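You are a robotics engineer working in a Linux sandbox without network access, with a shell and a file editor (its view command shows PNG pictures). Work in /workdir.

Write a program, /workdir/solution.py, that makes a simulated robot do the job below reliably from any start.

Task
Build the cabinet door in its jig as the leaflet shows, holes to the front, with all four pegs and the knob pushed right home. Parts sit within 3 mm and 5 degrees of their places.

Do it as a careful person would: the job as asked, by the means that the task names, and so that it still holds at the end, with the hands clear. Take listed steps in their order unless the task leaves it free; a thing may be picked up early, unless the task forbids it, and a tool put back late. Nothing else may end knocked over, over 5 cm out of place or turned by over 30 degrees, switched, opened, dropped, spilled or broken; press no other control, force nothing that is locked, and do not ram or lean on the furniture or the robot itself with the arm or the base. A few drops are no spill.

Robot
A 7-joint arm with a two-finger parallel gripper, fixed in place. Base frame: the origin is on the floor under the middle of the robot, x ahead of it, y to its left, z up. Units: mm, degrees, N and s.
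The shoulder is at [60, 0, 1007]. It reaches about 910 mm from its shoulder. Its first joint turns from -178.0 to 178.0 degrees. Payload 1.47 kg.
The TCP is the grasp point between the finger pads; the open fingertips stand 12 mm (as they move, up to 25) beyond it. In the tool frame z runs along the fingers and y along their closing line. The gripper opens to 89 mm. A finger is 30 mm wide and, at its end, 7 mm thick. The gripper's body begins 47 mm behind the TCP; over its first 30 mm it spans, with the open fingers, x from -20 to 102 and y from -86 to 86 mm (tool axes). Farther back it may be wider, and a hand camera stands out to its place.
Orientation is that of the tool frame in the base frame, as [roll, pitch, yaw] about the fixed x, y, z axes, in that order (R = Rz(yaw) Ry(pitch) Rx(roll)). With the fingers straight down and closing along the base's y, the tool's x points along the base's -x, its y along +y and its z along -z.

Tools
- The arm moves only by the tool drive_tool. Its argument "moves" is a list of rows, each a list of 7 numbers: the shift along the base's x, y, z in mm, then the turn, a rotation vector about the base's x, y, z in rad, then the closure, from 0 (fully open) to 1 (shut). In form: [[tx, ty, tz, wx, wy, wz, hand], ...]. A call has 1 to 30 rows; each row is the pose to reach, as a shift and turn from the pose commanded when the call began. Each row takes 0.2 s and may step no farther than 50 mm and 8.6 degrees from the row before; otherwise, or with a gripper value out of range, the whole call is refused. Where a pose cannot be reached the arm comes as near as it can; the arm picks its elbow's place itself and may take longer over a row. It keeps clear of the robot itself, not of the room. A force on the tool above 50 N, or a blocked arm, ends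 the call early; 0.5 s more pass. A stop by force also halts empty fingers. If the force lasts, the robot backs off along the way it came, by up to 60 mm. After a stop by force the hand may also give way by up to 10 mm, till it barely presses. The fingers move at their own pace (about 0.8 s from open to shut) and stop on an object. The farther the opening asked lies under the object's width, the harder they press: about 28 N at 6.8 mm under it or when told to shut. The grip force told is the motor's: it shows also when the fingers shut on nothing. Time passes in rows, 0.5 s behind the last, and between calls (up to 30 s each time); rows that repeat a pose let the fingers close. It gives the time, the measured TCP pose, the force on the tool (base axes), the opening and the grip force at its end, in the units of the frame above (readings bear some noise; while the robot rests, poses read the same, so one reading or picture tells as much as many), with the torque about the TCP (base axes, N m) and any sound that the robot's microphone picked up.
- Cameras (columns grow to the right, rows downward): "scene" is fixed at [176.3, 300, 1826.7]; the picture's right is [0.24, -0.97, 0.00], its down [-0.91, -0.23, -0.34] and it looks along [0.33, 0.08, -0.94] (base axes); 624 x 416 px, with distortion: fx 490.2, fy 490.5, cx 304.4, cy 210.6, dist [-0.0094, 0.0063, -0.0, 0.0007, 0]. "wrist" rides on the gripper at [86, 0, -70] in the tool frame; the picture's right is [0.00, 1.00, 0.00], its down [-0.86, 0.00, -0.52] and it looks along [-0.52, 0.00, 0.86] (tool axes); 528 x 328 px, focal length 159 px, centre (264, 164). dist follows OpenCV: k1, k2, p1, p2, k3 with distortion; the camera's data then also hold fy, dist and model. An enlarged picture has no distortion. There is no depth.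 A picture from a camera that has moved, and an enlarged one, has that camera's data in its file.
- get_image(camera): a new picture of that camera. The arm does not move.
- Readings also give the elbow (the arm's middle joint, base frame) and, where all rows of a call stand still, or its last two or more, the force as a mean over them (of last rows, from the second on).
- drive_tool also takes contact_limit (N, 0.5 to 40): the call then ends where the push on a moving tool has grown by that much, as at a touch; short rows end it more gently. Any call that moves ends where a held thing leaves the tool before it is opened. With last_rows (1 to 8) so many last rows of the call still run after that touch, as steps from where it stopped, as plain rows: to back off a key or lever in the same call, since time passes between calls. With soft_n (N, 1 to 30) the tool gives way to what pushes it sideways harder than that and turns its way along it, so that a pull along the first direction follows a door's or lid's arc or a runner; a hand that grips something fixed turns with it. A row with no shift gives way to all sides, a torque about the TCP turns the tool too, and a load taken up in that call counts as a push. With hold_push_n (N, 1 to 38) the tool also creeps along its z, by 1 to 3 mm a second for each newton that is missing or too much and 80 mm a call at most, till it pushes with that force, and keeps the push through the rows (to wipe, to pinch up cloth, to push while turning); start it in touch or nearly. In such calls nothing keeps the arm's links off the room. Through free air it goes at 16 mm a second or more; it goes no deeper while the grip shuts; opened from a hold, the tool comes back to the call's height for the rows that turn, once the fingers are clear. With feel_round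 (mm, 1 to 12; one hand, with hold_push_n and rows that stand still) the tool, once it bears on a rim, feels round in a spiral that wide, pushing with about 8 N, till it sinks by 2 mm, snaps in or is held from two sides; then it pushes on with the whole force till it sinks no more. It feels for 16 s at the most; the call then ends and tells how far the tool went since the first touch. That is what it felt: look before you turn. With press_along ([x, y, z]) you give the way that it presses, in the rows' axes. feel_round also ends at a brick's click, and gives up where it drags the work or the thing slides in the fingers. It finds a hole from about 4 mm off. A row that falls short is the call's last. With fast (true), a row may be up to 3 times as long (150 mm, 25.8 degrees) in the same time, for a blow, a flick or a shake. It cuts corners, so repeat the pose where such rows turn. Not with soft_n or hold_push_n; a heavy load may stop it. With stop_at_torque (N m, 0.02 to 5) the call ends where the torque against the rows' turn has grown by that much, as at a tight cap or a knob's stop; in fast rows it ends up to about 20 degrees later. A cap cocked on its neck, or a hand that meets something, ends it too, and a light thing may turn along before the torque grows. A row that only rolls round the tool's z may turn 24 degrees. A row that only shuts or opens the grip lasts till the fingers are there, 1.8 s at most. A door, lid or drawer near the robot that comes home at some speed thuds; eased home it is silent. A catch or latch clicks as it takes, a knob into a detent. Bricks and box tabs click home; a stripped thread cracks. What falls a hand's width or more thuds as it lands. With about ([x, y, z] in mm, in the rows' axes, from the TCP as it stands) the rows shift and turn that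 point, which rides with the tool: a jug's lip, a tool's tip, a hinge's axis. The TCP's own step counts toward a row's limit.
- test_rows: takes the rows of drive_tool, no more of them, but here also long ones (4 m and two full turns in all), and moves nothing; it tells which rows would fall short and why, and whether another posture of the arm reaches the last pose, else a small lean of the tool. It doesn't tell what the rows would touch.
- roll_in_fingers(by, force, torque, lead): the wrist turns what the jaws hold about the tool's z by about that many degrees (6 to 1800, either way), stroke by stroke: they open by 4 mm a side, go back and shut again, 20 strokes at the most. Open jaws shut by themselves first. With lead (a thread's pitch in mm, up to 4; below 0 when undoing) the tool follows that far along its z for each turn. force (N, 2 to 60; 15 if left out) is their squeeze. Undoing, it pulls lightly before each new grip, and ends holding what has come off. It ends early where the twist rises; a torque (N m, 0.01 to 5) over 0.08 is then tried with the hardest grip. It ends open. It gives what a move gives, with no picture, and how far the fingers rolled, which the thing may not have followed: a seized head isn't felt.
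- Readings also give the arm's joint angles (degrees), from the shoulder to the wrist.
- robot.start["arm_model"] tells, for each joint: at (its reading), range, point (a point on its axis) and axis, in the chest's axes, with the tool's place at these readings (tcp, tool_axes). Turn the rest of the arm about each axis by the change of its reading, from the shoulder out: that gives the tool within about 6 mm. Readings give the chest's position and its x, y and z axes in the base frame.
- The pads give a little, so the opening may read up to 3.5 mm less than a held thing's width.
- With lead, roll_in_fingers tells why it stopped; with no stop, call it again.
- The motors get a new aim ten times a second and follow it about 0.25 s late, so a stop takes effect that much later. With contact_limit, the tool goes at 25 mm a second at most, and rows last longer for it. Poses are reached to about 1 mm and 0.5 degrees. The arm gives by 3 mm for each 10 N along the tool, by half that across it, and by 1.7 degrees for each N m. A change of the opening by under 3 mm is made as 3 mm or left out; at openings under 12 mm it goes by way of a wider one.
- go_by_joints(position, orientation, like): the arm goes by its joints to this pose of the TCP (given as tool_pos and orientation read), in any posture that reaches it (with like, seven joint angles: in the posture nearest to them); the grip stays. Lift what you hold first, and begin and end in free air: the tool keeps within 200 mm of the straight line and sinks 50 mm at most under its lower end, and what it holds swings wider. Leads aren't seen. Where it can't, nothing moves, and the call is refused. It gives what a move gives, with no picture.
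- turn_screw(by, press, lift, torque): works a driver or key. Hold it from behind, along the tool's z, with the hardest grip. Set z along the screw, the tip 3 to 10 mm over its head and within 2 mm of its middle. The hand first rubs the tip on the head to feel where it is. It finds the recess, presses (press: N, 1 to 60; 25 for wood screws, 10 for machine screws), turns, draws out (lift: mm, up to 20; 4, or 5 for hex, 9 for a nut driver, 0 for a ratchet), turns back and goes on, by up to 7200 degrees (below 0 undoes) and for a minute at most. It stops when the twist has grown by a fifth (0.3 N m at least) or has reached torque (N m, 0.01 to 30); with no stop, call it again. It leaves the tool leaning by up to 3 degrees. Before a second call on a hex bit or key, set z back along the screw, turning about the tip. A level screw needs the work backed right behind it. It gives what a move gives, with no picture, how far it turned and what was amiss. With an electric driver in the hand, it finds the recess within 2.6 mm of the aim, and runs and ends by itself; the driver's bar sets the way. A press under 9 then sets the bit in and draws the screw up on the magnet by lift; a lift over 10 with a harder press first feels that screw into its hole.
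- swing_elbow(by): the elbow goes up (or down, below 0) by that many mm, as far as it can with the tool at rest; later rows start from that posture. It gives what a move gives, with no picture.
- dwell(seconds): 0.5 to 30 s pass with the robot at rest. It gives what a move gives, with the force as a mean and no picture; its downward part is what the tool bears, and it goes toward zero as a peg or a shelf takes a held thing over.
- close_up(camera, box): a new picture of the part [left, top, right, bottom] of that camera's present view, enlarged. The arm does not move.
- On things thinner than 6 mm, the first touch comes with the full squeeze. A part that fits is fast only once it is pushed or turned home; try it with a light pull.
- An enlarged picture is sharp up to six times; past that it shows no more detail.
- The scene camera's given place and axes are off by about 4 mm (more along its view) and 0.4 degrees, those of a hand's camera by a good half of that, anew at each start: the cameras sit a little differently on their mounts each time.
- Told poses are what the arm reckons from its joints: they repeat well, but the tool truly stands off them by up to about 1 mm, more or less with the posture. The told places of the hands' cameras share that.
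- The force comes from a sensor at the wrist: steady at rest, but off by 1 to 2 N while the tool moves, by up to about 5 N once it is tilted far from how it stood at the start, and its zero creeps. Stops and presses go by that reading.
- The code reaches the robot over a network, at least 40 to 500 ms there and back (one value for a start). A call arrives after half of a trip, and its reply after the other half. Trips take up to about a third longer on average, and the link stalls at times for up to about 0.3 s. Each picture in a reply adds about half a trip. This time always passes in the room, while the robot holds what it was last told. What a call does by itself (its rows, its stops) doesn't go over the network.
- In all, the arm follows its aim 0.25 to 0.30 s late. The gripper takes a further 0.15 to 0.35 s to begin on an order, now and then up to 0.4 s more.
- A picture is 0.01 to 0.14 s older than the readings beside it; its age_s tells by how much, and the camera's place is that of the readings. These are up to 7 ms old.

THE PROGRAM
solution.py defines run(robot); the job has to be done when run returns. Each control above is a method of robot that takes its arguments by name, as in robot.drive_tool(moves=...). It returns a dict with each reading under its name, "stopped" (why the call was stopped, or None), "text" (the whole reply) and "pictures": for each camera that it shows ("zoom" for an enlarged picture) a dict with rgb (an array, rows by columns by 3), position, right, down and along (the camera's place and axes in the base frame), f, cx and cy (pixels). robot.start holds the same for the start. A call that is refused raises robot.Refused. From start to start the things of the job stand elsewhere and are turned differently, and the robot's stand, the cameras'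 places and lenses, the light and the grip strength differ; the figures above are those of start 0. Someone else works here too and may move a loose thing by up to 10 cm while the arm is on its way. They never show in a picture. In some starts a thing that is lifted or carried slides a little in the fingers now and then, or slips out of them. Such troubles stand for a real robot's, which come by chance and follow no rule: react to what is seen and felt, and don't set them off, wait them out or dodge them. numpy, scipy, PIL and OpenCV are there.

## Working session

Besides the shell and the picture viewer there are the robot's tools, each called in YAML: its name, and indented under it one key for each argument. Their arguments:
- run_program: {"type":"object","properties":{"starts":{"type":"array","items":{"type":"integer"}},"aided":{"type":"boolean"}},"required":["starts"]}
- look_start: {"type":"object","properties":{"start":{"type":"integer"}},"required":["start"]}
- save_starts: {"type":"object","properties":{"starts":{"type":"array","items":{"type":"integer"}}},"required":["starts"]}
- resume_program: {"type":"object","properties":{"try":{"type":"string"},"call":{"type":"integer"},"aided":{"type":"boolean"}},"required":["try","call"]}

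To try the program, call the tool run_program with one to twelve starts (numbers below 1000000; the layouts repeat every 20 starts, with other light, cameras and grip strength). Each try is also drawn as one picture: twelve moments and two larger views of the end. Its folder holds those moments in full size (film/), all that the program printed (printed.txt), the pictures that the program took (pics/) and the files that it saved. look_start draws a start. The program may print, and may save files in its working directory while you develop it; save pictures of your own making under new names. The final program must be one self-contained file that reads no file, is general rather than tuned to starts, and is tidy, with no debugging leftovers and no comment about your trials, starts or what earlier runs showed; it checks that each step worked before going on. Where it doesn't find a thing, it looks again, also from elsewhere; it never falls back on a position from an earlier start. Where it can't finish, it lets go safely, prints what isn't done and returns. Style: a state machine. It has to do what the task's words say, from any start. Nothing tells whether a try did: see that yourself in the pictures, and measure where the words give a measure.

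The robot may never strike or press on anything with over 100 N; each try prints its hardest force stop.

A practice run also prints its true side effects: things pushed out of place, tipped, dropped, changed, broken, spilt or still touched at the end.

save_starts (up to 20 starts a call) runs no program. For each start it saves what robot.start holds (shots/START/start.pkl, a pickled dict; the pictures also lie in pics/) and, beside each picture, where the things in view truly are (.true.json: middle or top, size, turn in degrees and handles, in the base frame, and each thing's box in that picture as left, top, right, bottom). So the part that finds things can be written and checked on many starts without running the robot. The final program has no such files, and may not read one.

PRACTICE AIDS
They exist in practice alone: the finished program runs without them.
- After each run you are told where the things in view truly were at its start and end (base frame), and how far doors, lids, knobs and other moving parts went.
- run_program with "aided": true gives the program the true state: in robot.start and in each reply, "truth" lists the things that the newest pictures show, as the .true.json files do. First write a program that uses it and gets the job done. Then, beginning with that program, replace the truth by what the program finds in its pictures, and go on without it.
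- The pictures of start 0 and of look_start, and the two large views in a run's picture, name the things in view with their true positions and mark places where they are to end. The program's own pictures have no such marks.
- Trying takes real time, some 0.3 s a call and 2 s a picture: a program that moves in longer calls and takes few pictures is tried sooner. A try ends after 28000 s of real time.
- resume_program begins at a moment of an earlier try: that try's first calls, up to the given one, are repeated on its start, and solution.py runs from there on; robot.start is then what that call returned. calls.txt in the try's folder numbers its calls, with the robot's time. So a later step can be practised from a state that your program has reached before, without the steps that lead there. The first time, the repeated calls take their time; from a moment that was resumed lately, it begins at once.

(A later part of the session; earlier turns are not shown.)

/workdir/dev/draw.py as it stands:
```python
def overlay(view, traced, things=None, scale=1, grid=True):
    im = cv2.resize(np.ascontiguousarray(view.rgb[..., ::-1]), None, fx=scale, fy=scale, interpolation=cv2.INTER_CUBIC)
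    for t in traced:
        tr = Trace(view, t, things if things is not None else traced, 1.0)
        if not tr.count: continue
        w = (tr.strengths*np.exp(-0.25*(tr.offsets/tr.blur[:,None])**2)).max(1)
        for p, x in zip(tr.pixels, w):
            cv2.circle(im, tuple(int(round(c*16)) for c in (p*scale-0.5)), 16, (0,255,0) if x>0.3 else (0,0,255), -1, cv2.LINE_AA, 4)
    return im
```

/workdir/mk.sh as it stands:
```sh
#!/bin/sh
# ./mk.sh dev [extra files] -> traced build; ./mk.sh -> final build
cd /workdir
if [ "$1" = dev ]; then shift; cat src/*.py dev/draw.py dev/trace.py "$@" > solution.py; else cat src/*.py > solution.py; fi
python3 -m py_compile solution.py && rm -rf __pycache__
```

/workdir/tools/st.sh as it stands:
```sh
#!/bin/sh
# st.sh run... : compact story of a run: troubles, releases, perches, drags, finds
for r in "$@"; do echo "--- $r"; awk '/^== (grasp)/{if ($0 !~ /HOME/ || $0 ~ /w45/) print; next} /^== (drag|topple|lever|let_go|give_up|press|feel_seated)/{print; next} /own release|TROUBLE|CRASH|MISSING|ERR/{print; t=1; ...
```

run_program:
  starts: [473,323,305,4]
  aided: true

```text
start 473: the program ran to its end; ended at 20 s after 13 calls; force stops 0; side effects: none; picture: runs/061_start473/film.png
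truly, at the start (base frame, mm): hinge stile middle [343.0, 344.0, 762.0], turned -43.0 degrees; knob stile middle [278.0, 289.0, 762.0], turned -50.0 degrees; end rail middle [141.0, 488.0, 829.0], turned -45.0 degrees; middle rail middle [198.0, 545.0, 829.0], turned -45.0 degrees; end rail middle [254.0, 601.0, 829.0], turned 135.0 degrees; door panel middle [566.0, 198.0, 808.0], turned -45.0 degrees; door panel middle [615.0, 248.0, 808.0], turned -45.0 degrees; square peg middle [451.0, 176.0, 766.0], turned -50.0 degrees; square peg middle [484.0, 145.0, 766.0], turned -45.0 degrees; square peg middle [507.0, 122.0, 766.0], turned -53.0 degrees; square peg middle [532.0, 103.0, 766.0], turned -47.0 degrees; wooden knob middle [612.0, -2.0, 751.0], turned -12.0 degrees
truly, at the end (base frame, mm): hinge stile middle [343.0, 344.0, 762.0], turned -43.0 degrees; knob stile middle [278.0, 289.0, 762.0], turned -50.0 degrees; end rail middle [141.0, 488.0, 829.0], turned -45.0 degrees; middle rail middle [198.0, 545.0, 829.0], turned -45.0 degrees; end rail middle [254.0, 601.0, 829.0], turned 135.0 degrees; door panel middle [566.0, 198.0, 808.0], turned -45.0 degrees; door panel middle [615.0, 248.0, 808.0], turned -45.0 degrees; square peg middle [451.0, 176.0, 766.0], turned -50.0 degrees; square peg middle [484.0, 145.0, 766.0], turned -45.0 degrees; square peg middle [507.0, 122.0, 766.0], turned -53.0 degrees; square peg middle [532.0, 103.0, 766.0], turned -47.0 degrees; wooden knob middle [612.0, -2.0, 751.0], turned -12.0 degrees; leaflet middle [793.0, 334.0, 873.0], turned -43.0 degrees

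start 323: the program ran to its end; ended at 25 s after 16 calls; force stops 0; side effects: none; picture: runs/061_start323/film.png
truly, at the start (base frame, mm): hinge stile middle [433.0, 281.0, 762.0], turned -42.0 degrees; knob stile middle [371.0, 244.0, 762.0], turned -45.0 degrees; end rail middle [212.0, 417.0, 829.0], turned -45.0 degrees; middle rail middle [269.0, 474.0, 829.0], turned -45.0 degrees; end rail middle [325.0, 530.0, 829.0], turned 135.0 degrees; door panel middle [636.0, 127.0, 808.0], turned -45.0 degrees; door panel middle [686.0, 177.0, 808.0], turned -45.0 degrees; square peg middle [526.0, 104.0, 766.0], turned -39.0 degrees; square peg middle [566.0, 61.0, 766.0], turned -46.0 degrees; square peg middle [583.0, 46.0, 766.0], turned -45.0 degrees; square peg middle [612.0, 18.0, 766.0], turned -45.0 degrees; wooden knob middle [649.0, -20.0, 772.0], turned -45.0 degrees
truly, at the end (base frame, mm): hinge stile middle [433.0, 281.0, 762.0], turned -42.0 degrees; knob stile middle [371.0, 244.0, 762.0], turned -45.0 degrees; end rail middle [212.0, 417.0, 829.0], turned -45.0 degrees; middle rail middle [269.0, 474.0, 829.0], turned -45.0 degrees; end rail middle [325.0, 530.0, 829.0], turned 135.0 degrees; door panel middle [636.0, 127.0, 808.0], turned -45.0 degrees; door panel middle [686.0, 177.0, 808.0], turned -45.0 degrees; square peg middle [526.0, 104.0, 766.0], turned -39.0 degrees; square peg middle [566.0, 61.0, 766.0], turned -46.0 degrees; square peg middle [583.0, 46.0, 766.0], turned -45.0 degrees; square peg middle [612.0, 18.0, 766.0], turned -45.0 degrees; wooden knob middle [649.0, -20.0, 772.0], turned -45.0 degrees; leaflet middle [857.0, 301.0, 873.0], turned -48.0 degrees

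start 305: the program ran to its end; ended at 23 s after 15 calls; force stops 0; side effects: none; picture: runs/061_start305/film.png
truly, at the start (base frame, mm): hinge stile middle [355.0, 280.0, 762.0], turned -51.0 degrees; knob stile middle [304.0, 226.0, 762.0], turned -44.0 degrees; end rail middle [141.0, 417.0, 829.0], turned -45.0 degrees; middle rail middle [198.0, 474.0, 829.0], turned -45.0 degrees; end rail middle [254.0, 530.0, 829.0], turned 135.0 degrees; door panel middle [566.0, 127.0, 808.0], turned -45.0 degrees; door panel middle [615.0, 177.0, 808.0], turned -45.0 degrees; square peg middle [456.0, 103.0, 766.0], turned -45.0 degrees; square peg middle [489.0, 69.0, 766.0], turned -47.0 degrees; square peg middle [510.0, 46.0, 766.0], turned -46.0 degrees; square peg middle [549.0, 14.0, 766.0], turned -43.0 degrees; wooden knob middle [612.0, -81.0, 751.0], turned 140.0 degrees
truly, at the end (base frame, mm): hinge stile middle [355.0, 280.0, 762.0], turned -51.0 degrees; knob stile middle [304.0, 226.0, 762.0], turned -44.0 degrees; end rail middle [141.0, 417.0, 829.0], turned -45.0 degrees; middle rail middle [198.0, 474.0, 829.0], turned -45.0 degrees; end rail middle [254.0, 530.0, 829.0], turned 135.0 degrees; door panel middle [566.0, 127.0, 808.0], turned -45.0 degrees; door panel middle [615.0, 177.0, 808.0], turned -45.0 degrees; square peg middle [456.0, 103.0, 766.0], turned -45.0 degrees; square peg middle [489.0, 69.0, 766.0], turned -47.0 degrees; square peg middle [510.0, 46.0, 766.0], turned -46.0 degrees; square peg middle [549.0, 14.0, 766.0], turned -43.0 degrees; wooden knob middle [612.0, -81.0, 751.0], turned 140.0 degrees

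start 4: the program ran to its end; ended at 23 s after 14 calls; force stops 0; side effects: none; picture: runs/061_start4/film.png
truly, at the start (base frame, mm): hinge stile middle [505.0, 274.0, 762.0], turned -40.0 degrees; knob stile middle [440.0, 229.0, 762.0], turned -44.0 degrees; end rail middle [283.0, 417.0, 829.0], turned -45.0 degrees; middle rail middle [339.0, 474.0, 829.0], turned -45.0 degrees; end rail middle [396.0, 530.0, 829.0], turned 135.0 degrees; door panel middle [707.0, 127.0, 808.0], turned -45.0 degrees; door panel middle [757.0, 177.0, 808.0], turned -45.0 degrees; square peg middle [604.0, 103.0, 766.0], turned -47.0 degrees; square peg middle [634.0, 72.0, 766.0], turned -46.0 degrees; square peg middle [659.0, 43.0, 766.0], turned -48.0 degrees; square peg middle [681.0, 12.0, 766.0], turned -44.0 degrees; wooden knob middle [720.0, -20.0, 772.0], turned -45.0 degrees
truly, at the end (base frame, mm): hinge stile middle [505.0, 274.0, 762.0], turned -40.0 degrees; knob stile middle [440.0, 229.0, 762.0], turned -44.0 degrees; end rail middle [283.0, 417.0, 829.0], turned -45.0 degrees; middle rail middle [339.0, 474.0, 829.0], turned -45.0 degrees; end rail middle [396.0, 530.0, 829.0], turned 135.0 degrees; door panel middle [707.0, 127.0, 808.0], turned -45.0 degrees; door panel middle [757.0, 177.0, 808.0], turned -45.0 degrees; square peg middle [604.0, 103.0, 766.0], turned -47.0 degrees; square peg middle [634.0, 72.0, 766.0], turned -46.0 degrees; square peg middle [659.0, 43.0, 766.0], turned -48.0 degrees; square peg middle [681.0, 12.0, 766.0], turned -44.0 degrees; wooden knob middle [720.0, -20.0, 772.0], turned -45.0 degrees
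```

```bash
cd /workdir && for s in 473 323 305 4; do grep -v TRUE runs/061_start$s/log.txt | cut -c1-200 | sed '/== calibrate/,$d'; done; sh tools/st.sh 059_start474 | cut -c1-220 | head -50
```

```text
== find_jig  cpu 1 
   #1 t2 swing  -> [ 406.4  -47.5 1083.2] F [0 0 0] gap 89.0 sq0  [-33 -27  19 122   9  84 164]
   #2 t6 drive n16 [ 60.1 166.5  -4.7] r109  -> [ 466.7  119.3 1078.7] F [0 0 0] gap 89.0 sq0  
   #3 t10 drive n16 [-41.7 214.5  -8.9] r109  -> [ 425.   333.8 1070.2] F [0 0 0] gap 89.0 sq0  
== find_jig  cpu 1 
   #1 t2 swing  -> [ 532.3  -44.1 1033.5] F [0 0 0] gap 88.7 sq0  [-95 -13  83 107  13  75 164]
   #2 t3 drive n2 [ 0.  0. 25.] r0  -> [ 532.1  -44.4 1058.8] F [0 0 0] gap 88.7 sq0  
   #3 t6 drive n14 [ 3. 83. 22.] r97  -> [ 534.9   38.  1081.1] F [0 0 0] gap 88.7 sq0  
   #4 t10 drive n14 [-11.3  92.2 -10.6] r97  -> [ 523.8  130.5 1069.8] F [0 0 0] gap 88.7 sq0  
   #5 t11 swing  -> [ 523.9  130.4 1070.1] F [0 0 0] gap 88.7 sq0  [-26 -19  36 122  15  54  -9]
== find_jig  cpu 1 
   #1 t2 swing  -> [ 531.4  -50.2 1019.1] F [0 0 0] gap 88.8 sq0  [-91  -6  82 109   6  72 169]
   #2 t3 drive n2 [-0.  0. 25.] r0  -> [ 531.2  -50.4 1044.5] F [0 0 0] gap 88.8 sq0  
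   #3 t7 drive n15 [  1.3 143.7  13.8] r103  -> [ 532.1   93.2 1058.3] F [0 0 0] gap 88.8 sq0  
   #4 t10 drive n15 [-47.2 143.2  12. ] r103  -> [ 485.1  235.5 1070.5] F [0 0 0] gap 88.8 sq0  
   #5 t12 swing  -> [ 485.1  235.8 1070.1] F [0 0 0] gap 88.8 sq0  [-12 -18  37 121  14  54  -7]
== find_jig  cpu 1 
   #1 t2 swing  -> [ 416.  -157.  1057.4] F [0 0 0] gap 88.8 sq0 out of reach, approached as far as the arm can: row 1 [-52 -20  24 120   8  78 149]
   #2 t6 drive n15 [ 82.  162.    6.8] r102  -> [ 498.5    5.5 1065. ] F [0 0 0] gap 88.8 sq0  
   #3 t10 drive n15 [ -2.9 210.6   5.8] r102  -> [ 495.1  216.2 1069.9] F [1 1 0] gap 88.8 sq0  
--- 059_start474
== grasp right rail cpu 59 grip w45 c15 gap 61 [-0. 0.31 -0.95] HOME
 M024 sight 0.62 PANEL at [64.1 -50.4 293.3] d [0.2 -0.8 -0.2] [-0.3 -0. 0.1] ERR [-0. -0.7 3.3] host [-0.3 0.4 -0.6 -0. -0. -0.2] proud 154.3
 TRUE door panel [62.7 1.3 289.] y-0 t90
 M025 sight 0.70 PANEL at [63. 0.7 291.6] d [-0.2 0.3 -0.1] [-0.1 -0. 0.1] ERR [0.3 -0.5 2.6] host [-0.5 -0.6 0.2 -0.2 -0. -0.2] proud 151.9
 TRUE door panel [63.4 0.5 289.] y-0 t90
== grasp knob cpu 114 grip w28 c20 gap 33 [0.44 -0.18 -0.88] perch
!! TROUBLE the part has left the fingers
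 TRUE wooden knob [237.3 -98.5 20.] y65 t180
 found KNOB 0.48 [238. -98. 21. 41. 101. 102.] err [0.6 0.7 0.7]
== drag knob cpu 137 
 M052 confirm False 0/ 0 0/ 0 0/ 0/ 0/ KNOB at [107.3 -98.4 21.3] d [0. 0. 0.] [0. 0. 0.] ERR [-91.1 -0.7 10.3]
 found KNOB 0.44 [199. -97. 11. 37. -59. 92.] err [0.9 0.4 -0.]
== drag knob cpu 166 
 TRUE wooden knob [199.1 -98.5 11.] y98 t74
 M056 confirm False 0/ 0 0/ 0/ 0/ 0/ KNOB at [108.9 -98. 11.7] d [0. 0. 0.] [0. 0. 0.] ERR [-89.6 5.4 0.7]
 found KNOB 0.38 [199. -103. 11. 8. -36. 84.] err [0.6 0.4 -0.1]
== drag knob cpu 193 
 TRUE wooden knob [198.4 -102. 11.] y100 t73
 M060 confirm False 0/ 0 0/ 0/ 0/ 0/ 0 KNOB at [109.3 -103.4 11.7] d [0. 0. 0.] [0. 0. 0.] ERR [-89.1 -1.4 0.7]
 found KNOB 0.40 [199. -102. 11. -81. 72. 42.] err [0.9 0.4 -0.2]
== grasp knob cpu 222 grip w28 c40 gap 33 [0.29 -0.04 -0.96] perch
 TRUE wooden knob [199.1 -101.3 11.] y100 t73
!! TROUBLE the part has left the fingers
 TRUE wooden knob [98. -165.6 20.] y67 t180
 found KNOB 0.50 [98. -165. 21. 90. 12. 12.] err [0.3 0.3 0.8]
== grasp knob cpu 254 grip w28 c15 gap 44 [-0.04 0.95 -0.31] perch
```

```bash
cd /workdir && cat src/65_plan.py
```

```text
# ---------------------------------------------------------------------------
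# Planning: which part to take, in which grip, and where to put it
# ---------------------------------------------------------------------------

HOVER = 60.0        # how far behind a grip the hand stops to look
STAND_OFF = 7.0     # how far before an opening a part is lined up
SPARE_PLACES = list(itertools.product((100, 30, 0, -30, -100), (-110, -95, -125, -80, -140, -155)))   # before the jig
STILE_PLACES = [(0, -175), (0, -191)]       # more of them, for a standing stile only


@dataclass(eq=False)
class Berth:
    """A place for a part, and the way into it, in the axes of the thing that takes it."""

    host: Thing
    seat: np.ndarray
    way: np.ndarray
    mouth: float            # how far from the seat the part has to enter
    lead: np.ndarray        # from where it is brought before the mouth
    final: bool = False     # it is the part's place in the door
    early: float = 0.0      # how far before the seat the part may be let go

    def __post_init__(self):
        self.nominal = self.host.pose

    def pose(self, out=0.0):
        return self.host.pose @ shift(*(-out * self.way)) @ self.seat

    @property
    def inward(self):
        return self.host.pose[:3, :3] @ self.way

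    @property
    def porch(self):
        return self.host.pose @ shift(*(self.lead - (self.mouth + STAND_OFF) * self.way)) @ self.seat

    @property
    def give(self):
        """How far the host yields to a push."""
        return DOOR_GIVE * (self.seat[2, 3] - 70) * self.way[1]

    def proud(self, part):
        """How far a part is from being right in."""
        return (self.seat[:3, 3] - apply(inv(self.host.pose), part.place)) @ self.way

    def holds(self, part, slack=0.0):
        """Whether a part is in the mouth, or within `slack` mm of it."""
        return apart(part.pose, self.pose())[0] < self.mouth + slack


@dataclass(eq=False)
class Plan:
    part: Thing
    start: np.ndarray       # the part's pose, among those that its symmetry allows
    grip: Grip
    tipped: bool = False    # the grip tips the part into that pose
    berth: Berth = None
    gap: float = 0.0        # the opening with which the hand comes to the part
    means: str = 'grasp'    # or 'drag', 'lever' or 'topple'

    def pick(self):
        return self.start @ self.grip.pose

    @property
    def hover(self):
        return self.pick @ shift(z=-HOVER)


def slant_cost(tool):
    """A hand is best that closes level and points down, or else away from the robot."""
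    return 20 * (1 + tool[2, 2]) + 60 * abs(tool[2, 1]) + 20 * max(0, -tool[:2, 2] @ unit(tool[:2, 3]))


def turning_cost(a, b):
    return 2 * (3 - np.sum(a[:3, :3] * b[:3, :3]))


def moving_cost(a, b):
    turning = turning_cost(a, b)
    return turning + 3 * (turning > 0.1) + np.linalg.norm((a - b)[:3, 3]) / 30


def cheapest(options, surcharge):
    """Of (cost, option) pairs, the one that costs least with its surcharge, or (inf, None)."""
    best = (np.inf, None)
    for cost, option in sorted(options, key=first):
        if cost >= best[0]:
            break
        cost += surcharge(option)
        if cost < best[0]:
            best = (cost, option)
    return best


class Planner:
    """Plans the next move of one of the leaflet's steps."""

    def __init__(self, arm, bench, step):
        self.arm, self.bench, self.step = arm, bench, step
        self.postures, self.openings, self.failed = {}, {}, []
        door = joined(bench.door, bench.jig.pose) if bench.door else copy.copy(bench.jig)
        self.home = Berth(door, step.seat, Y if step.kind.plug else -Z, step.kind.mouth, -50 * Y, final=True)
        self.homes = [self.home]
        if step.kind.shape is PANEL:        # if it can't be lifted over the rails' tenons, it may pass between them
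            self.home.early = 24
            self.homes.append(replace(self.home, mouth=118, early=18))
        if step.kind.shape is KNOB_STILE:   # with a finger under it, it can be set on the tenons' ends
            self.homes.append(replace(self.home, early=18))

    def posture(self, pose):
        """The cost of the easiest posture that reaches a pose, and the wrist's roll in it."""
        key = (*(pose[:3, :3] * 8).round().ravel(), *(pose[:3, 3] / 6).round())
        if key not in self.postures:
            kinematics, fixed = self.arm.kinematics, [self.bench.bounds, *self.bench.door]
            self.postures[key] = min([(cost, joints[6]) for cost, joints in kinematics.postures(pose)
                                      if Limbs(kinematics, joints).clearance(fixed, 16) > 15], default=(np.inf, 0))
        return self.postures[key]

    def strain(self, pose):
        """What it costs the arm to reach a pose; infinite if it can't."""
        return max(0.0, self.posture(pose)[0] - 15) / 2 + 2 * max(0.0, 10 - self.arm.kinematics.slack(pose))

    def opening(self, part, pose, grip, rooms=(16, 10, 5)):
        """The widest useful opening with which the hand gets to and from a part at a pose, or 0."""
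        tool, others = pose @ grip.pose, self.bench.obstacles(but=part)
        if tool[2, 2] > 0.1 or hand_at(tool, grip.width).clearance(others, 1) < 1:
            return 0
        things = others + [Thing(part.shape, pose)] * (part is not self.arm.held)
        for room in rooms:
            gap = max(grip.width + room, 13)
            if (all(hand_at(tool @ shift(z=-back), gap).clearance(things, 1) >= 1 for back in (0, 12, 30, HOVER))
                    and all(hand_at(tool, gap - less).clearance(others, 1) >= 1 for less in range(16, room, 16))):
                return gap
        return 0

    def barred(self, part, poses):
        """Whether another loose part is in a part's way at one of these poses."""
        others = [other for other in self.bench.loose if other is not part]
        return any(Thing(part.shape, pose).clearance(others, 0) < -2.5 for pose in poses)

    def shortfall(self, part, grip, berth):
        """How far before its seat a part must be let go, for want of room for the hand; infinite if too far."""
        outs = np.arange(0, berth.early + 1 + 8 * (part is self.arm.held), 3)
        return next((out for out in outs if self.opening(part, berth.pose(out), grip)), np.inf)

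    def placing_cost(self, part, grip, berth):
        """What it costs to bring a part into a berth; infinite if the hand can't."""
        before = berth.pose(berth.mouth + STAND_OFF) @ grip.pose
        cost = self.shortfall(part, grip, berth) if self.arm.kinematics.slack(before) > 0 else np.inf
        if cost < np.inf:
            cost += max(self.strain(berth.porch @ grip.pose), self.strain(before)) + 40 * (berth in self.homes[1:])
        beyond = [shift(z=25) @ before] + [before @ shift(z=-HOVER)] * (not berth.final)
        return cost + 16 * sum(cost < np.inf and self.strain(pose) == np.inf for pose in beyond)

    def spare_places(self, part, attitude):
        """(room, berth) for a part on the bench, the roomiest first."""
        berths = [Berth(copy.copy(self.bench.jig), shift(x, y) @ resting(part.shape, attitude), -Z, 0, 20 * Z)
                  for x, y in SPARE_PLACES + STILE_PLACES * bool(part.shape in STILES and abs(attitude[2, 2]) > 0.9)]
        rooms = [Thing(part.shape, berth.pose()).clearance(self.bench.things(but=part), 45) for berth in berths]
        return sorted(zip(rooms, berths), key=lambda entry: -entry[0])

    def free_slots(self, part):
        rack, seats = self.bench.slots(part.shape)
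        others = [thing for thing in self.bench.things(but=part) if thing is not rack]
        return [Berth(copy.copy(rack), seat @ yaw, -Z, 0 if part.shape is PEG else 28, 20 * Z)
                for seat in seats for yaw in turns(Z, 2)
                if part.shape is not KNOB and Thing(part.shape, rack.pose @ seat).clearance(others, 5) >= 5]

    def ledges(self, part):
        """Berths with room for a finger under a part: the rails' empty rack, their tenons, or the jig's blocks."""
        if part.shape is not self.step.kind.shape or part.shape not in (PANEL, *STILES):
            return []
        if part.shape is PANEL:
            leaning = shift(0, 42, 34) @ turn(X, -30) @ shift(0, -48, 3) @ turn(Z, -90) @ turn(X, 90)
            return [Berth(copy.copy(self.bench.fixtures[RAIL_RACK]), shift(y=y) @ leaning, -Z, 0, 20 * Z)
                    for y in (-55, -15)]
        if self.bench.door:
            return [replace(self.homes[-1], seat=self.step.seat @ turn(Z, 180), final=False)]
        leaning = shift(0, 34.5, 80) @ turn(X, -12) @ shift(0, FACE, 22.5)
        return [Berth(copy.copy(self.bench.jig), leaning @ yaw, -Z, 0, 20 * Z) for yaw in turns(Z, 2)]

    def walls(self, part):
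        """Berths for a flat panel against the sides of the racks and the jig that lie ahead of it, the nearest first.

        The host's origin is the pivot about which the panel can be raised there, and its y points into the wall."""
        berths, flat = [], part.shape is PANEL and part.place[2] < BENCH_TOP + 6
        for shape, yaw in itertools.product((RAIL_RACK, PANEL_RACK, JIG), turns(Z, 4)) if flat else []:
            axes, low = self.bench.fixtures[shape].pose @ yaw, apply(inv(yaw), shape.corners).min(axis=0)
            x, y, _ = apply(inv(axes), part.place)
            for along in np.unique(np.clip(x + np.arange(-12, 13, 6), low[0] + 35, -low[0] - 35)):
                host = Thing(shape, axes @ shift(along, low[1] - 3, 3))
                if abs(along - x) < (low[1] - y - 30) / 3:
                    berths += [Berth(host, shift(y=3) @ turn(X, 90) @ resting(PANEL, edge), Y, 10, 0 * Y)
                               for edge in (UPRIGHT, turn(Y, 90))]
        return sorted(berths, key=lambda berth: apart(berth.pose(), part.pose)[0])

    def perches(self, part):
        """Groups of berths where a part can be set down for a new grip, the best first."""
        spare = [[berth for attitude in attitudes for room, berth in self.spare_places(part, attitude)[:2] if room > 6]
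                 for attitudes in self.bench.kinds[part.shape].perches]
        yield spare.pop(0) if part.shape in STILES else self.free_slots(part)
        yield from [self.ledges(part), *spare]

    def stances(self, part):
        """A part's pose; for an upright panel also that tipped toward the robot, as far as its slot lets it."""
        foot = shift(*part.place[:2], BENCH_TOP + 17) @ turned_like(self.bench.jig.pose)
        upright = part.shape is PANEL and abs(part.pose[2, 1]) < 0.025
        return [part.pose] + [foot @ turn(X, 3.5) @ inv(foot) @ part.pose] * bool(upright)

    def _best(self, parts, grips, berths, useful=lambda berth: True):
        """The cheapest plan that takes one of the parts to one of the useful berths, or None."""
        useful = functools.lru_cache(maxsize=None)(useful)
        scene = np.array([part.pose for part in self.bench.loose]).tobytes()
        seats = [(berth.pose(), berth) for berth in berths]
        slants = {grip: [(slant_cost(seat @ grip.pose), berth) for seat, berth in seats
                         if seat[2] @ grip.pose[:, 2] < 0.1] for grip in grips}
        least = {grip: min(map(first, options)) for grip, options in slants.items() if options}

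        def berth_cost(part, grip, berth):
            cost = self.placing_cost(part, grip, berth) + turning_cost(berth.pose(), self.home.pose())
            return cost if cost < np.inf and useful(berth) else np.inf

        @functools.lru_cache(maxsize=None)
        def placing(part, grip):
            return cheapest(slants[grip], lambda berth: berth_cost(part, grip, berth))

        def surcharge(plan):
            key = (scene, plan.start.tobytes(), plan.grip)
            if key not in self.openings:
                rooms = (36, 28, 22, 16) if plan.grip.skew else (24, 18) if plan.tipped else (16, 10, 5)
                self.openings[key] = self.arm.kinematics.slack(plan.pick) > 0 and self.opening(
                    plan.part, plan.part.pose, Grip(inv(plan.part.pose) @ plan.pick, plan.grip.width), rooms)
            plan.gap = self.openings[key]
            cost, plan.berth = placing(plan.part, plan.grip) if plan.gap else (np.inf, None)
            if plan.berth:
                roll = self.posture(plan.berth.porch @ plan.grip.pose)[1] - self.posture(plan.pick)[1]
                cost += abs(roll) / 30 + plan.berth.final * turning_cost(plan.start, plan.berth.pose())
                cost += 2 * max(plan.grip.width + 16 - plan.gap, 0)
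                cost += max(self.strain(plan.hover), self.strain(plan.pick)) - least[plan.grip]
            return cost

        parts = [part for part in parts if not self.barred(part, [shift(z=z) @ part.pose for z in range(6, 70, 4)])]
        starts = [(part, pose @ symmetry, pose is not part.pose) for part in parts for pose in self.stances(part)
                  for symmetry in self.bench.kinds[part.shape].symmetries]
        plans = [Plan(part, start @ grip.tip, grip, tipped) for part, start, tipped in starts for grip in least
                 if start[2] @ grip.tip @ grip.pose[:, 2] < 0.1]
        return cheapest([(plan.grip.cost + least[plan.grip] + 8 * plan.tipped + slant_cost(plan.pick)
                          + moving_cost(self.arm.pose, plan.pick), plan) for plan in plans], surcharge)[1]

    def _homeward(self, parts, groups):
        """A plan to the door, else to a perch from which one leads on, among so many groups; or None.

        An end rail that lies flat goes by way of a perch, where its groove can be seen."""
        way_in = [self.home.pose(out) for out in np.arange(0, self.home.mouth + 2 * STAND_OFF, 4)]
        ready = [part for part in parts
                 if not self.barred(part, way_in) and not (part.shape is END_RAIL and lies_flat(part))]
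        plan = self._best(ready, self.step.kind.grips, self.homes)
        for part in parts:
            for rank, berths in zip(range(0 if plan else groups), self.perches(part)):
                if plan := self._via(part, berths, lambda: self._homeward([part], rank)):
                    break
        return plan

    def _leads_on(self, part, berth, sequel):
        """Whether a function finds a plan once a part has been put into a berth."""
        pose, part.pose = part.pose, berth.pose()
        self.bench.let_settle(part)
        plan, part.pose = sequel(), pose
        return plan is not None

    def _via(self, part, berths, sequel):
        """A plan that takes a part to one of the berths, such that a function then finds a plan; or None."""
        handles = self.bench.kinds[part.shape].handles
        return self._best([part], handles, berths, lambda berth: self._leads_on(part, berth, sequel))

    def _free(self, part, tool, gap):
        """Whether the hand that slides a part can stand at a pose."""
        return hand_at(tool, gap).clearance(self.bench.obstacles(but=part), 2) > 1.5 and self.strain(tool) < 60

    def _room(self, part, pose):
        """How much room a part would have at a pose; less where it would lie too near the bench's edge."""
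        moved = Thing(part.shape, pose)
        depths = apply(inv(self.bench.jig.pose), moved.corners)[:, 1]
        return moved.clearance(self.bench.things(but=part), 30) - 3 * np.abs(depths - depths.clip(-200, 120)).max()

    def _topple(self, part):
        """A plan that pushes a stile that stands top down onto the side where it has more room; or None."""
        if part.shape not in STILES or part.pose[2, 2] > -0.99 or part.place[2] > BENCH_TOP + 25:
            return None
        options = [(0, None)]
        for side, height, yaw in itertools.product(turns(Z, 2), (36, 42), (0, 180)):
            foot = Thing(part.shape, on_bench(part.pose) @ side)
            lying = shift(y=32) @ resting(part.shape, turn(X, -90) @ turned_like(inv(foot.pose) @ part.pose))
            tool = foot.pose @ shift(0, -30, height) @ on_fingertips(downward(yaw))
            berth = Berth(foot, lying, Y, 32, 0 * Y)
            plan = Plan(part, part.pose, Grip(inv(part.pose) @ tool, 0), berth=berth, means='topple')
            if all(self._free(part, pose, 0) for pose in (plan.hover, tool, shift(*berth.mouth * berth.inward) @ tool)):
                options.append((self._room(part, berth.pose()), plan))
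        return max(options, key=first)[1]

    def _lever(self, part):
        """A plan that pushes a flat panel against a wall, where it can be levered upright and then taken; or None."""
        things = self.bench.things(but=part)
        for berth, symmetry, yaw in itertools.product(self.walls(part), HALF_TURNS, (0, 180)):
            start, pivot = shift(z=3) @ on_bench(part.pose @ symmetry @ inv(berth.seat)) @ berth.seat, berth.host.pose
            tool = pivot @ shift(0, 2 * berth.seat[1, 3] - 24, fingertip(FORK_GAP)) @ downward(yaw)
            plan = Plan(part, start, Grip(inv(berth.pose()) @ tool, 0), berth=berth, gap=FORK_GAP, means='lever')
            path = [start @ nudge(share * six_of(inv(start) @ berth.pose())) for share in np.linspace(0, 1, 7)]
            tools = [plan.hover, *(path @ plan.grip.pose), *(levering(tool, pivot, angle) for angle in (30, 60, 90))]
            if (apart(part.pose @ symmetry, berth.pose())[1] < 46
                    and all(self._free(part, pose, FORK_GAP) for pose in tools)
                    and all(Thing(PANEL, pose).clearance(things, 0) > -2.5 for pose in path)
                    and self._leads_on(part, replace(berth, seat=turn(X, -90) @ berth.seat),
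                                       lambda: self._homeward([part], 2))):
                return plan
        return None

    def _drags(self, part):
        """Plans that slide a part under the shut fingertips to where it has more room, the best first."""
        jig, free = self.bench.jig.pose, functools.partial(self._free, part, gap=0)

        def room(way):
            return self._room(part, shift(*way) @ part.pose)

        def worth(way):
            aside = abs(apply(inv(jig), part.place + way)[0]) * (part.shape is PANEL)
            return room(way) - aside / 8 - np.linalg.norm(way) / 20

        def passable(way, tool):
            return all(room(share * way) > min(room(0 * way), 0) - 1.5 and free(shift(*share * way) @ tool)
                       for share in np.linspace(0, 1, 5))

        tops = [shift(*point + 200 * Z * (1 - share)) @ turned_like(jig)
                for point in (part.place, part.place - 12 * jig[:3, 1])
                if (share := part.entry(point + 200 * Z, [point])[0]) < 1]
        tools = [top @ on_fingertips(downward(yaw, tilt) @ turn(Z, roll)) for tilt in (0, 15, 30, 42, 55)
                 for top in tops for roll in (0, 90, -90) for yaw in (0, 90, -90, 180) if tilt or not roll]
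        tools = [tool for tool in tools if free(tool) and free(tool @ shift(z=-HOVER))]
        ways = [far * (jig @ yaw)[:3, 0] for yaw in turns(Z, 8) for far in (15, 25, 40, 60, 90, 130)]
        gains = [(worth(way) - worth(0 * way), way) for way in ways]
        for gain, way in sorted(gains, key=first, reverse=True):
            berth = Berth(copy.copy(self.bench.jig), inv(jig) @ shift(*way) @ part.pose, -Z, 0, 0 * Z)
            for tool in itertools.islice((tool for tool in tools if gain > 2 and passable(way, tool)), 1):
                yield Plan(part, part.pose, Grip(inv(part.pose) @ tool, 0), berth=berth, means='drag')

    def _onward(self, parts):
        """A plan that brings one of the parts nearer to the door, if need be without gripping it; or None."""
        if plan := (next(filter(None, map(self._topple, parts)), None) or self._homeward(parts, 3)
                    or next(filter(None, map(self._lever, parts)), None)):
            return plan
        for part in parts:
            for plan in itertools.islice(self._drags(part), 4):
                if self._leads_on(part, plan.berth, lambda: self._lever(part) or self._homeward([part], 2)):
                    return plan
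        return None

    def plan(self):
        """Bring a part of the step's kind nearer to the door, or else move a part that is in its way."""
        parts = self.bench.stock(self.step.kind)
        if plan := self._onward(parts):
            return plan
        seated = Thing(self.step.kind.shape, self.home.pose())
        for other in self.bench.loose:
            if other.clearance([seated] + [part for part in parts if part is not other], 45) < 45:
                for berths in self.perches(other):
                    if plan := self._via(other, berths, lambda: self._onward(parts)):
                        return plan
        if plan := next(itertools.chain(*map(self._drags, parts)), None):
            return plan
        raise Trouble(f'there is no way to grip the {self.step.name}')

    def room_to_tip(self, plan):
        """The nearest pose at which a part that is gripped askew has room to tip straight."""
        arm, obstacles = self.arm, self.bench.obstacles(but=plan.part)
        lag = max(apply(plan.start @ inv(plan.grip.tip) - plan.start, plan.part.shape.corners), key=np.linalg.norm)
        ways = [lag * [share, share, 0] + rise * Z for share in (0, 0.4, 0.8, 1.2) for rise in range(10, 130, 10)]
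        poses = [shift(*way) @ arm.aim for way in sorted(ways, key=np.linalg.norm)]
        return max(poses, key=lambda pose: arm.clearance(pose, obstacles, 5))

    def stops(self, berth):
        """The hand's poses on the way to a berth, such that a plug stays on the bench if it falls.

        It is taken away from the bench's edge first. A peg is kept low till it is under its hole.
        The knob would tumble head first, so it is carried sidelong."""
        arm, part, tray = self.arm, self.arm.held, self.bench.fixtures[TRAY]
        x, y, _ = apply(inv(tray.pose), part.place)
        inland, porch = shift(*apply(tray.pose, [min(x, 0), max(y, 45), 80])), berth.porch

        def roll(pose):
            return self.posture(pose @ arm.grip.pose)[1]

        stops = [(inland @ turned_like(part.pose), arm.joints[6])] * self.bench.kinds[part.shape].plug
        if part.shape is PEG and berth.final:
            stops.append((shift(z=(inland - porch)[2, 3]) @ porch @ shift(y=-18), roll(porch)))
        if part.shape is KNOB:
            sidelong = min([porch @ turn(Z, side * 90 * berth.final) for side in SIDES],
                           key=lambda pose: 2 * abs(roll(pose) - roll(porch)) + abs(roll(pose) - arm.joints[6]))
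            stops += [(inland @ turned_like(sidelong), roll(sidelong)), (sidelong, roll(porch))]
        tools = [pose @ arm.grip.pose for pose, near in stops if abs(roll(pose) - near) < 135]
        return [tool for tool in tools if self.strain(tool) < 15
                and arm.clearance(tool, self.bench.obstacles(but=part), arm.ROOM) >= arm.ROOM]

    def plan_anew(self, failed):
        """For the part in the hand: a plan to a berth in place of a failed one, mostly for a new grip; or None."""
        arm, part = self.arm, self.arm.held
        grips = [Grip(symmetry @ arm.grip.pose, arm.gap) for symmetry in self.bench.kinds[part.shape].symmetries]
        untried = self.homes if failed.final and self.placing_cost(part, arm.grip, failed) == np.inf else []
        self.failed.append(failed.pose())
        for berths in itertools.chain([untried], self.perches(part)) if len(self.failed) < 4 else []:
            berths = [berth for berth in berths
                      if berth.final or all(apart(berth.pose(), pose)[0] > 9 for pose in self.failed)]
            options = [(slant_cost(berth.pose() @ grip.pose), Plan(part, arm.pose @ inv(grip.pose), grip, berth=berth))
                       for grip in grips for berth in berths]
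            if plan := cheapest(options, lambda plan: self.placing_cost(part, plan.grip, plan.berth))[1]:
                return plan
        return None
```

```bash
cd /workdir && ./mk.sh && awk 'length>120' src/*.py; cp solution.py v/solution_062.py && cp -r src v/src_062 && grep -n -i "truth\|open(\|pickle\|imwrite\|start [0-9]\|run [0-9]" solution.py; head -40 solution.py; python3 -m pyflakes solution.py 2>&1 | head
cat tools/verdict.py | head -40
```

```text
"""Build the cabinet door in its jig: hinge stile, rails, panels, knob stile, pegs, knob.

Each thing on the bench is a known shape whose pose is found by colour and measured by its edges in the pictures.
`Planner` chooses a grip and a place for the next part; `Builder`, a state machine, carries that out and checks it.
"""

import contextlib
import copy
import functools
import itertools
import time
from dataclasses import dataclass, replace

import cv2
import numpy as np
from scipy import linalg, ndimage
from scipy.spatial import ConvexHull
from scipy.spatial.transform import Rotation


# ---------------------------------------------------------------------------
# Poses: 4 x 4 matrices, in mm; angles in degrees
# ---------------------------------------------------------------------------

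X, Y, Z = np.eye(3)


def shift(x=0.0, y=0.0, z=0.0):
    pose = np.eye(4)
    pose[:3, 3] = x, y, z
    return pose


def turn(axis, degrees):
    return nudge([0, 0, 0, *(np.asarray(axis) * degrees)])


def nudge(six):
    """The pose of a shift (first three) and a rotation vector (last three)."""
    pose = shift(*six[:3])
python3.13: No module named pyflakes
# verdict.py RUN... : last true places of the parts against their seats (aided runs)
import sys; __name__='x'; A_=sys.argv[1:]
exec(open('/workdir/tools/stock.py').read())
E={}
for run in A_:
    R=record(run); m=[t for c in R[1:30] for t in c[2].get('truth') or [] if t['name']=='middle rail'][0]; Y_=turn(Z,round(m['yaw']/45)*45)
    J=shift(*(np.array(m['centre'])-apply(Y_,[-245,-60,89])))@Y_
    u,v,_=J[:3,3]@Y_[:3,:3]; J=Y_@shift(round(u/50)*50,685+round((v-685)/50)*50,740)
    T=[t for c in R[-4:] for t in c[2].get('truth') or [] if t['name'] in TN]; out=[]
    for st in leaflet():
        e=min([apply(inv(J),t['centre'])-st.seat[:3,3] for t in T if TN[t['name']] is st.kind.shape] or [np.full(3,99.)],key=np.linalg.norm)
        E.setdefault(st.name,[]).append(e); out.append('%.1f'%np.linalg.norm(e) if np.linalg.norm(e)<2.2 else '%s%s'%(st.name,e.round(1)))
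    print(run,'worst',max(out,key=lambda o:(len(o),o)),[o for o in out if len(o)>3][1:] or '')
if len(A_)>15:
    for k,e in E.items(): print(k,np.mean(e,0),np.std(e,0),np.abs(e).max(0))
```

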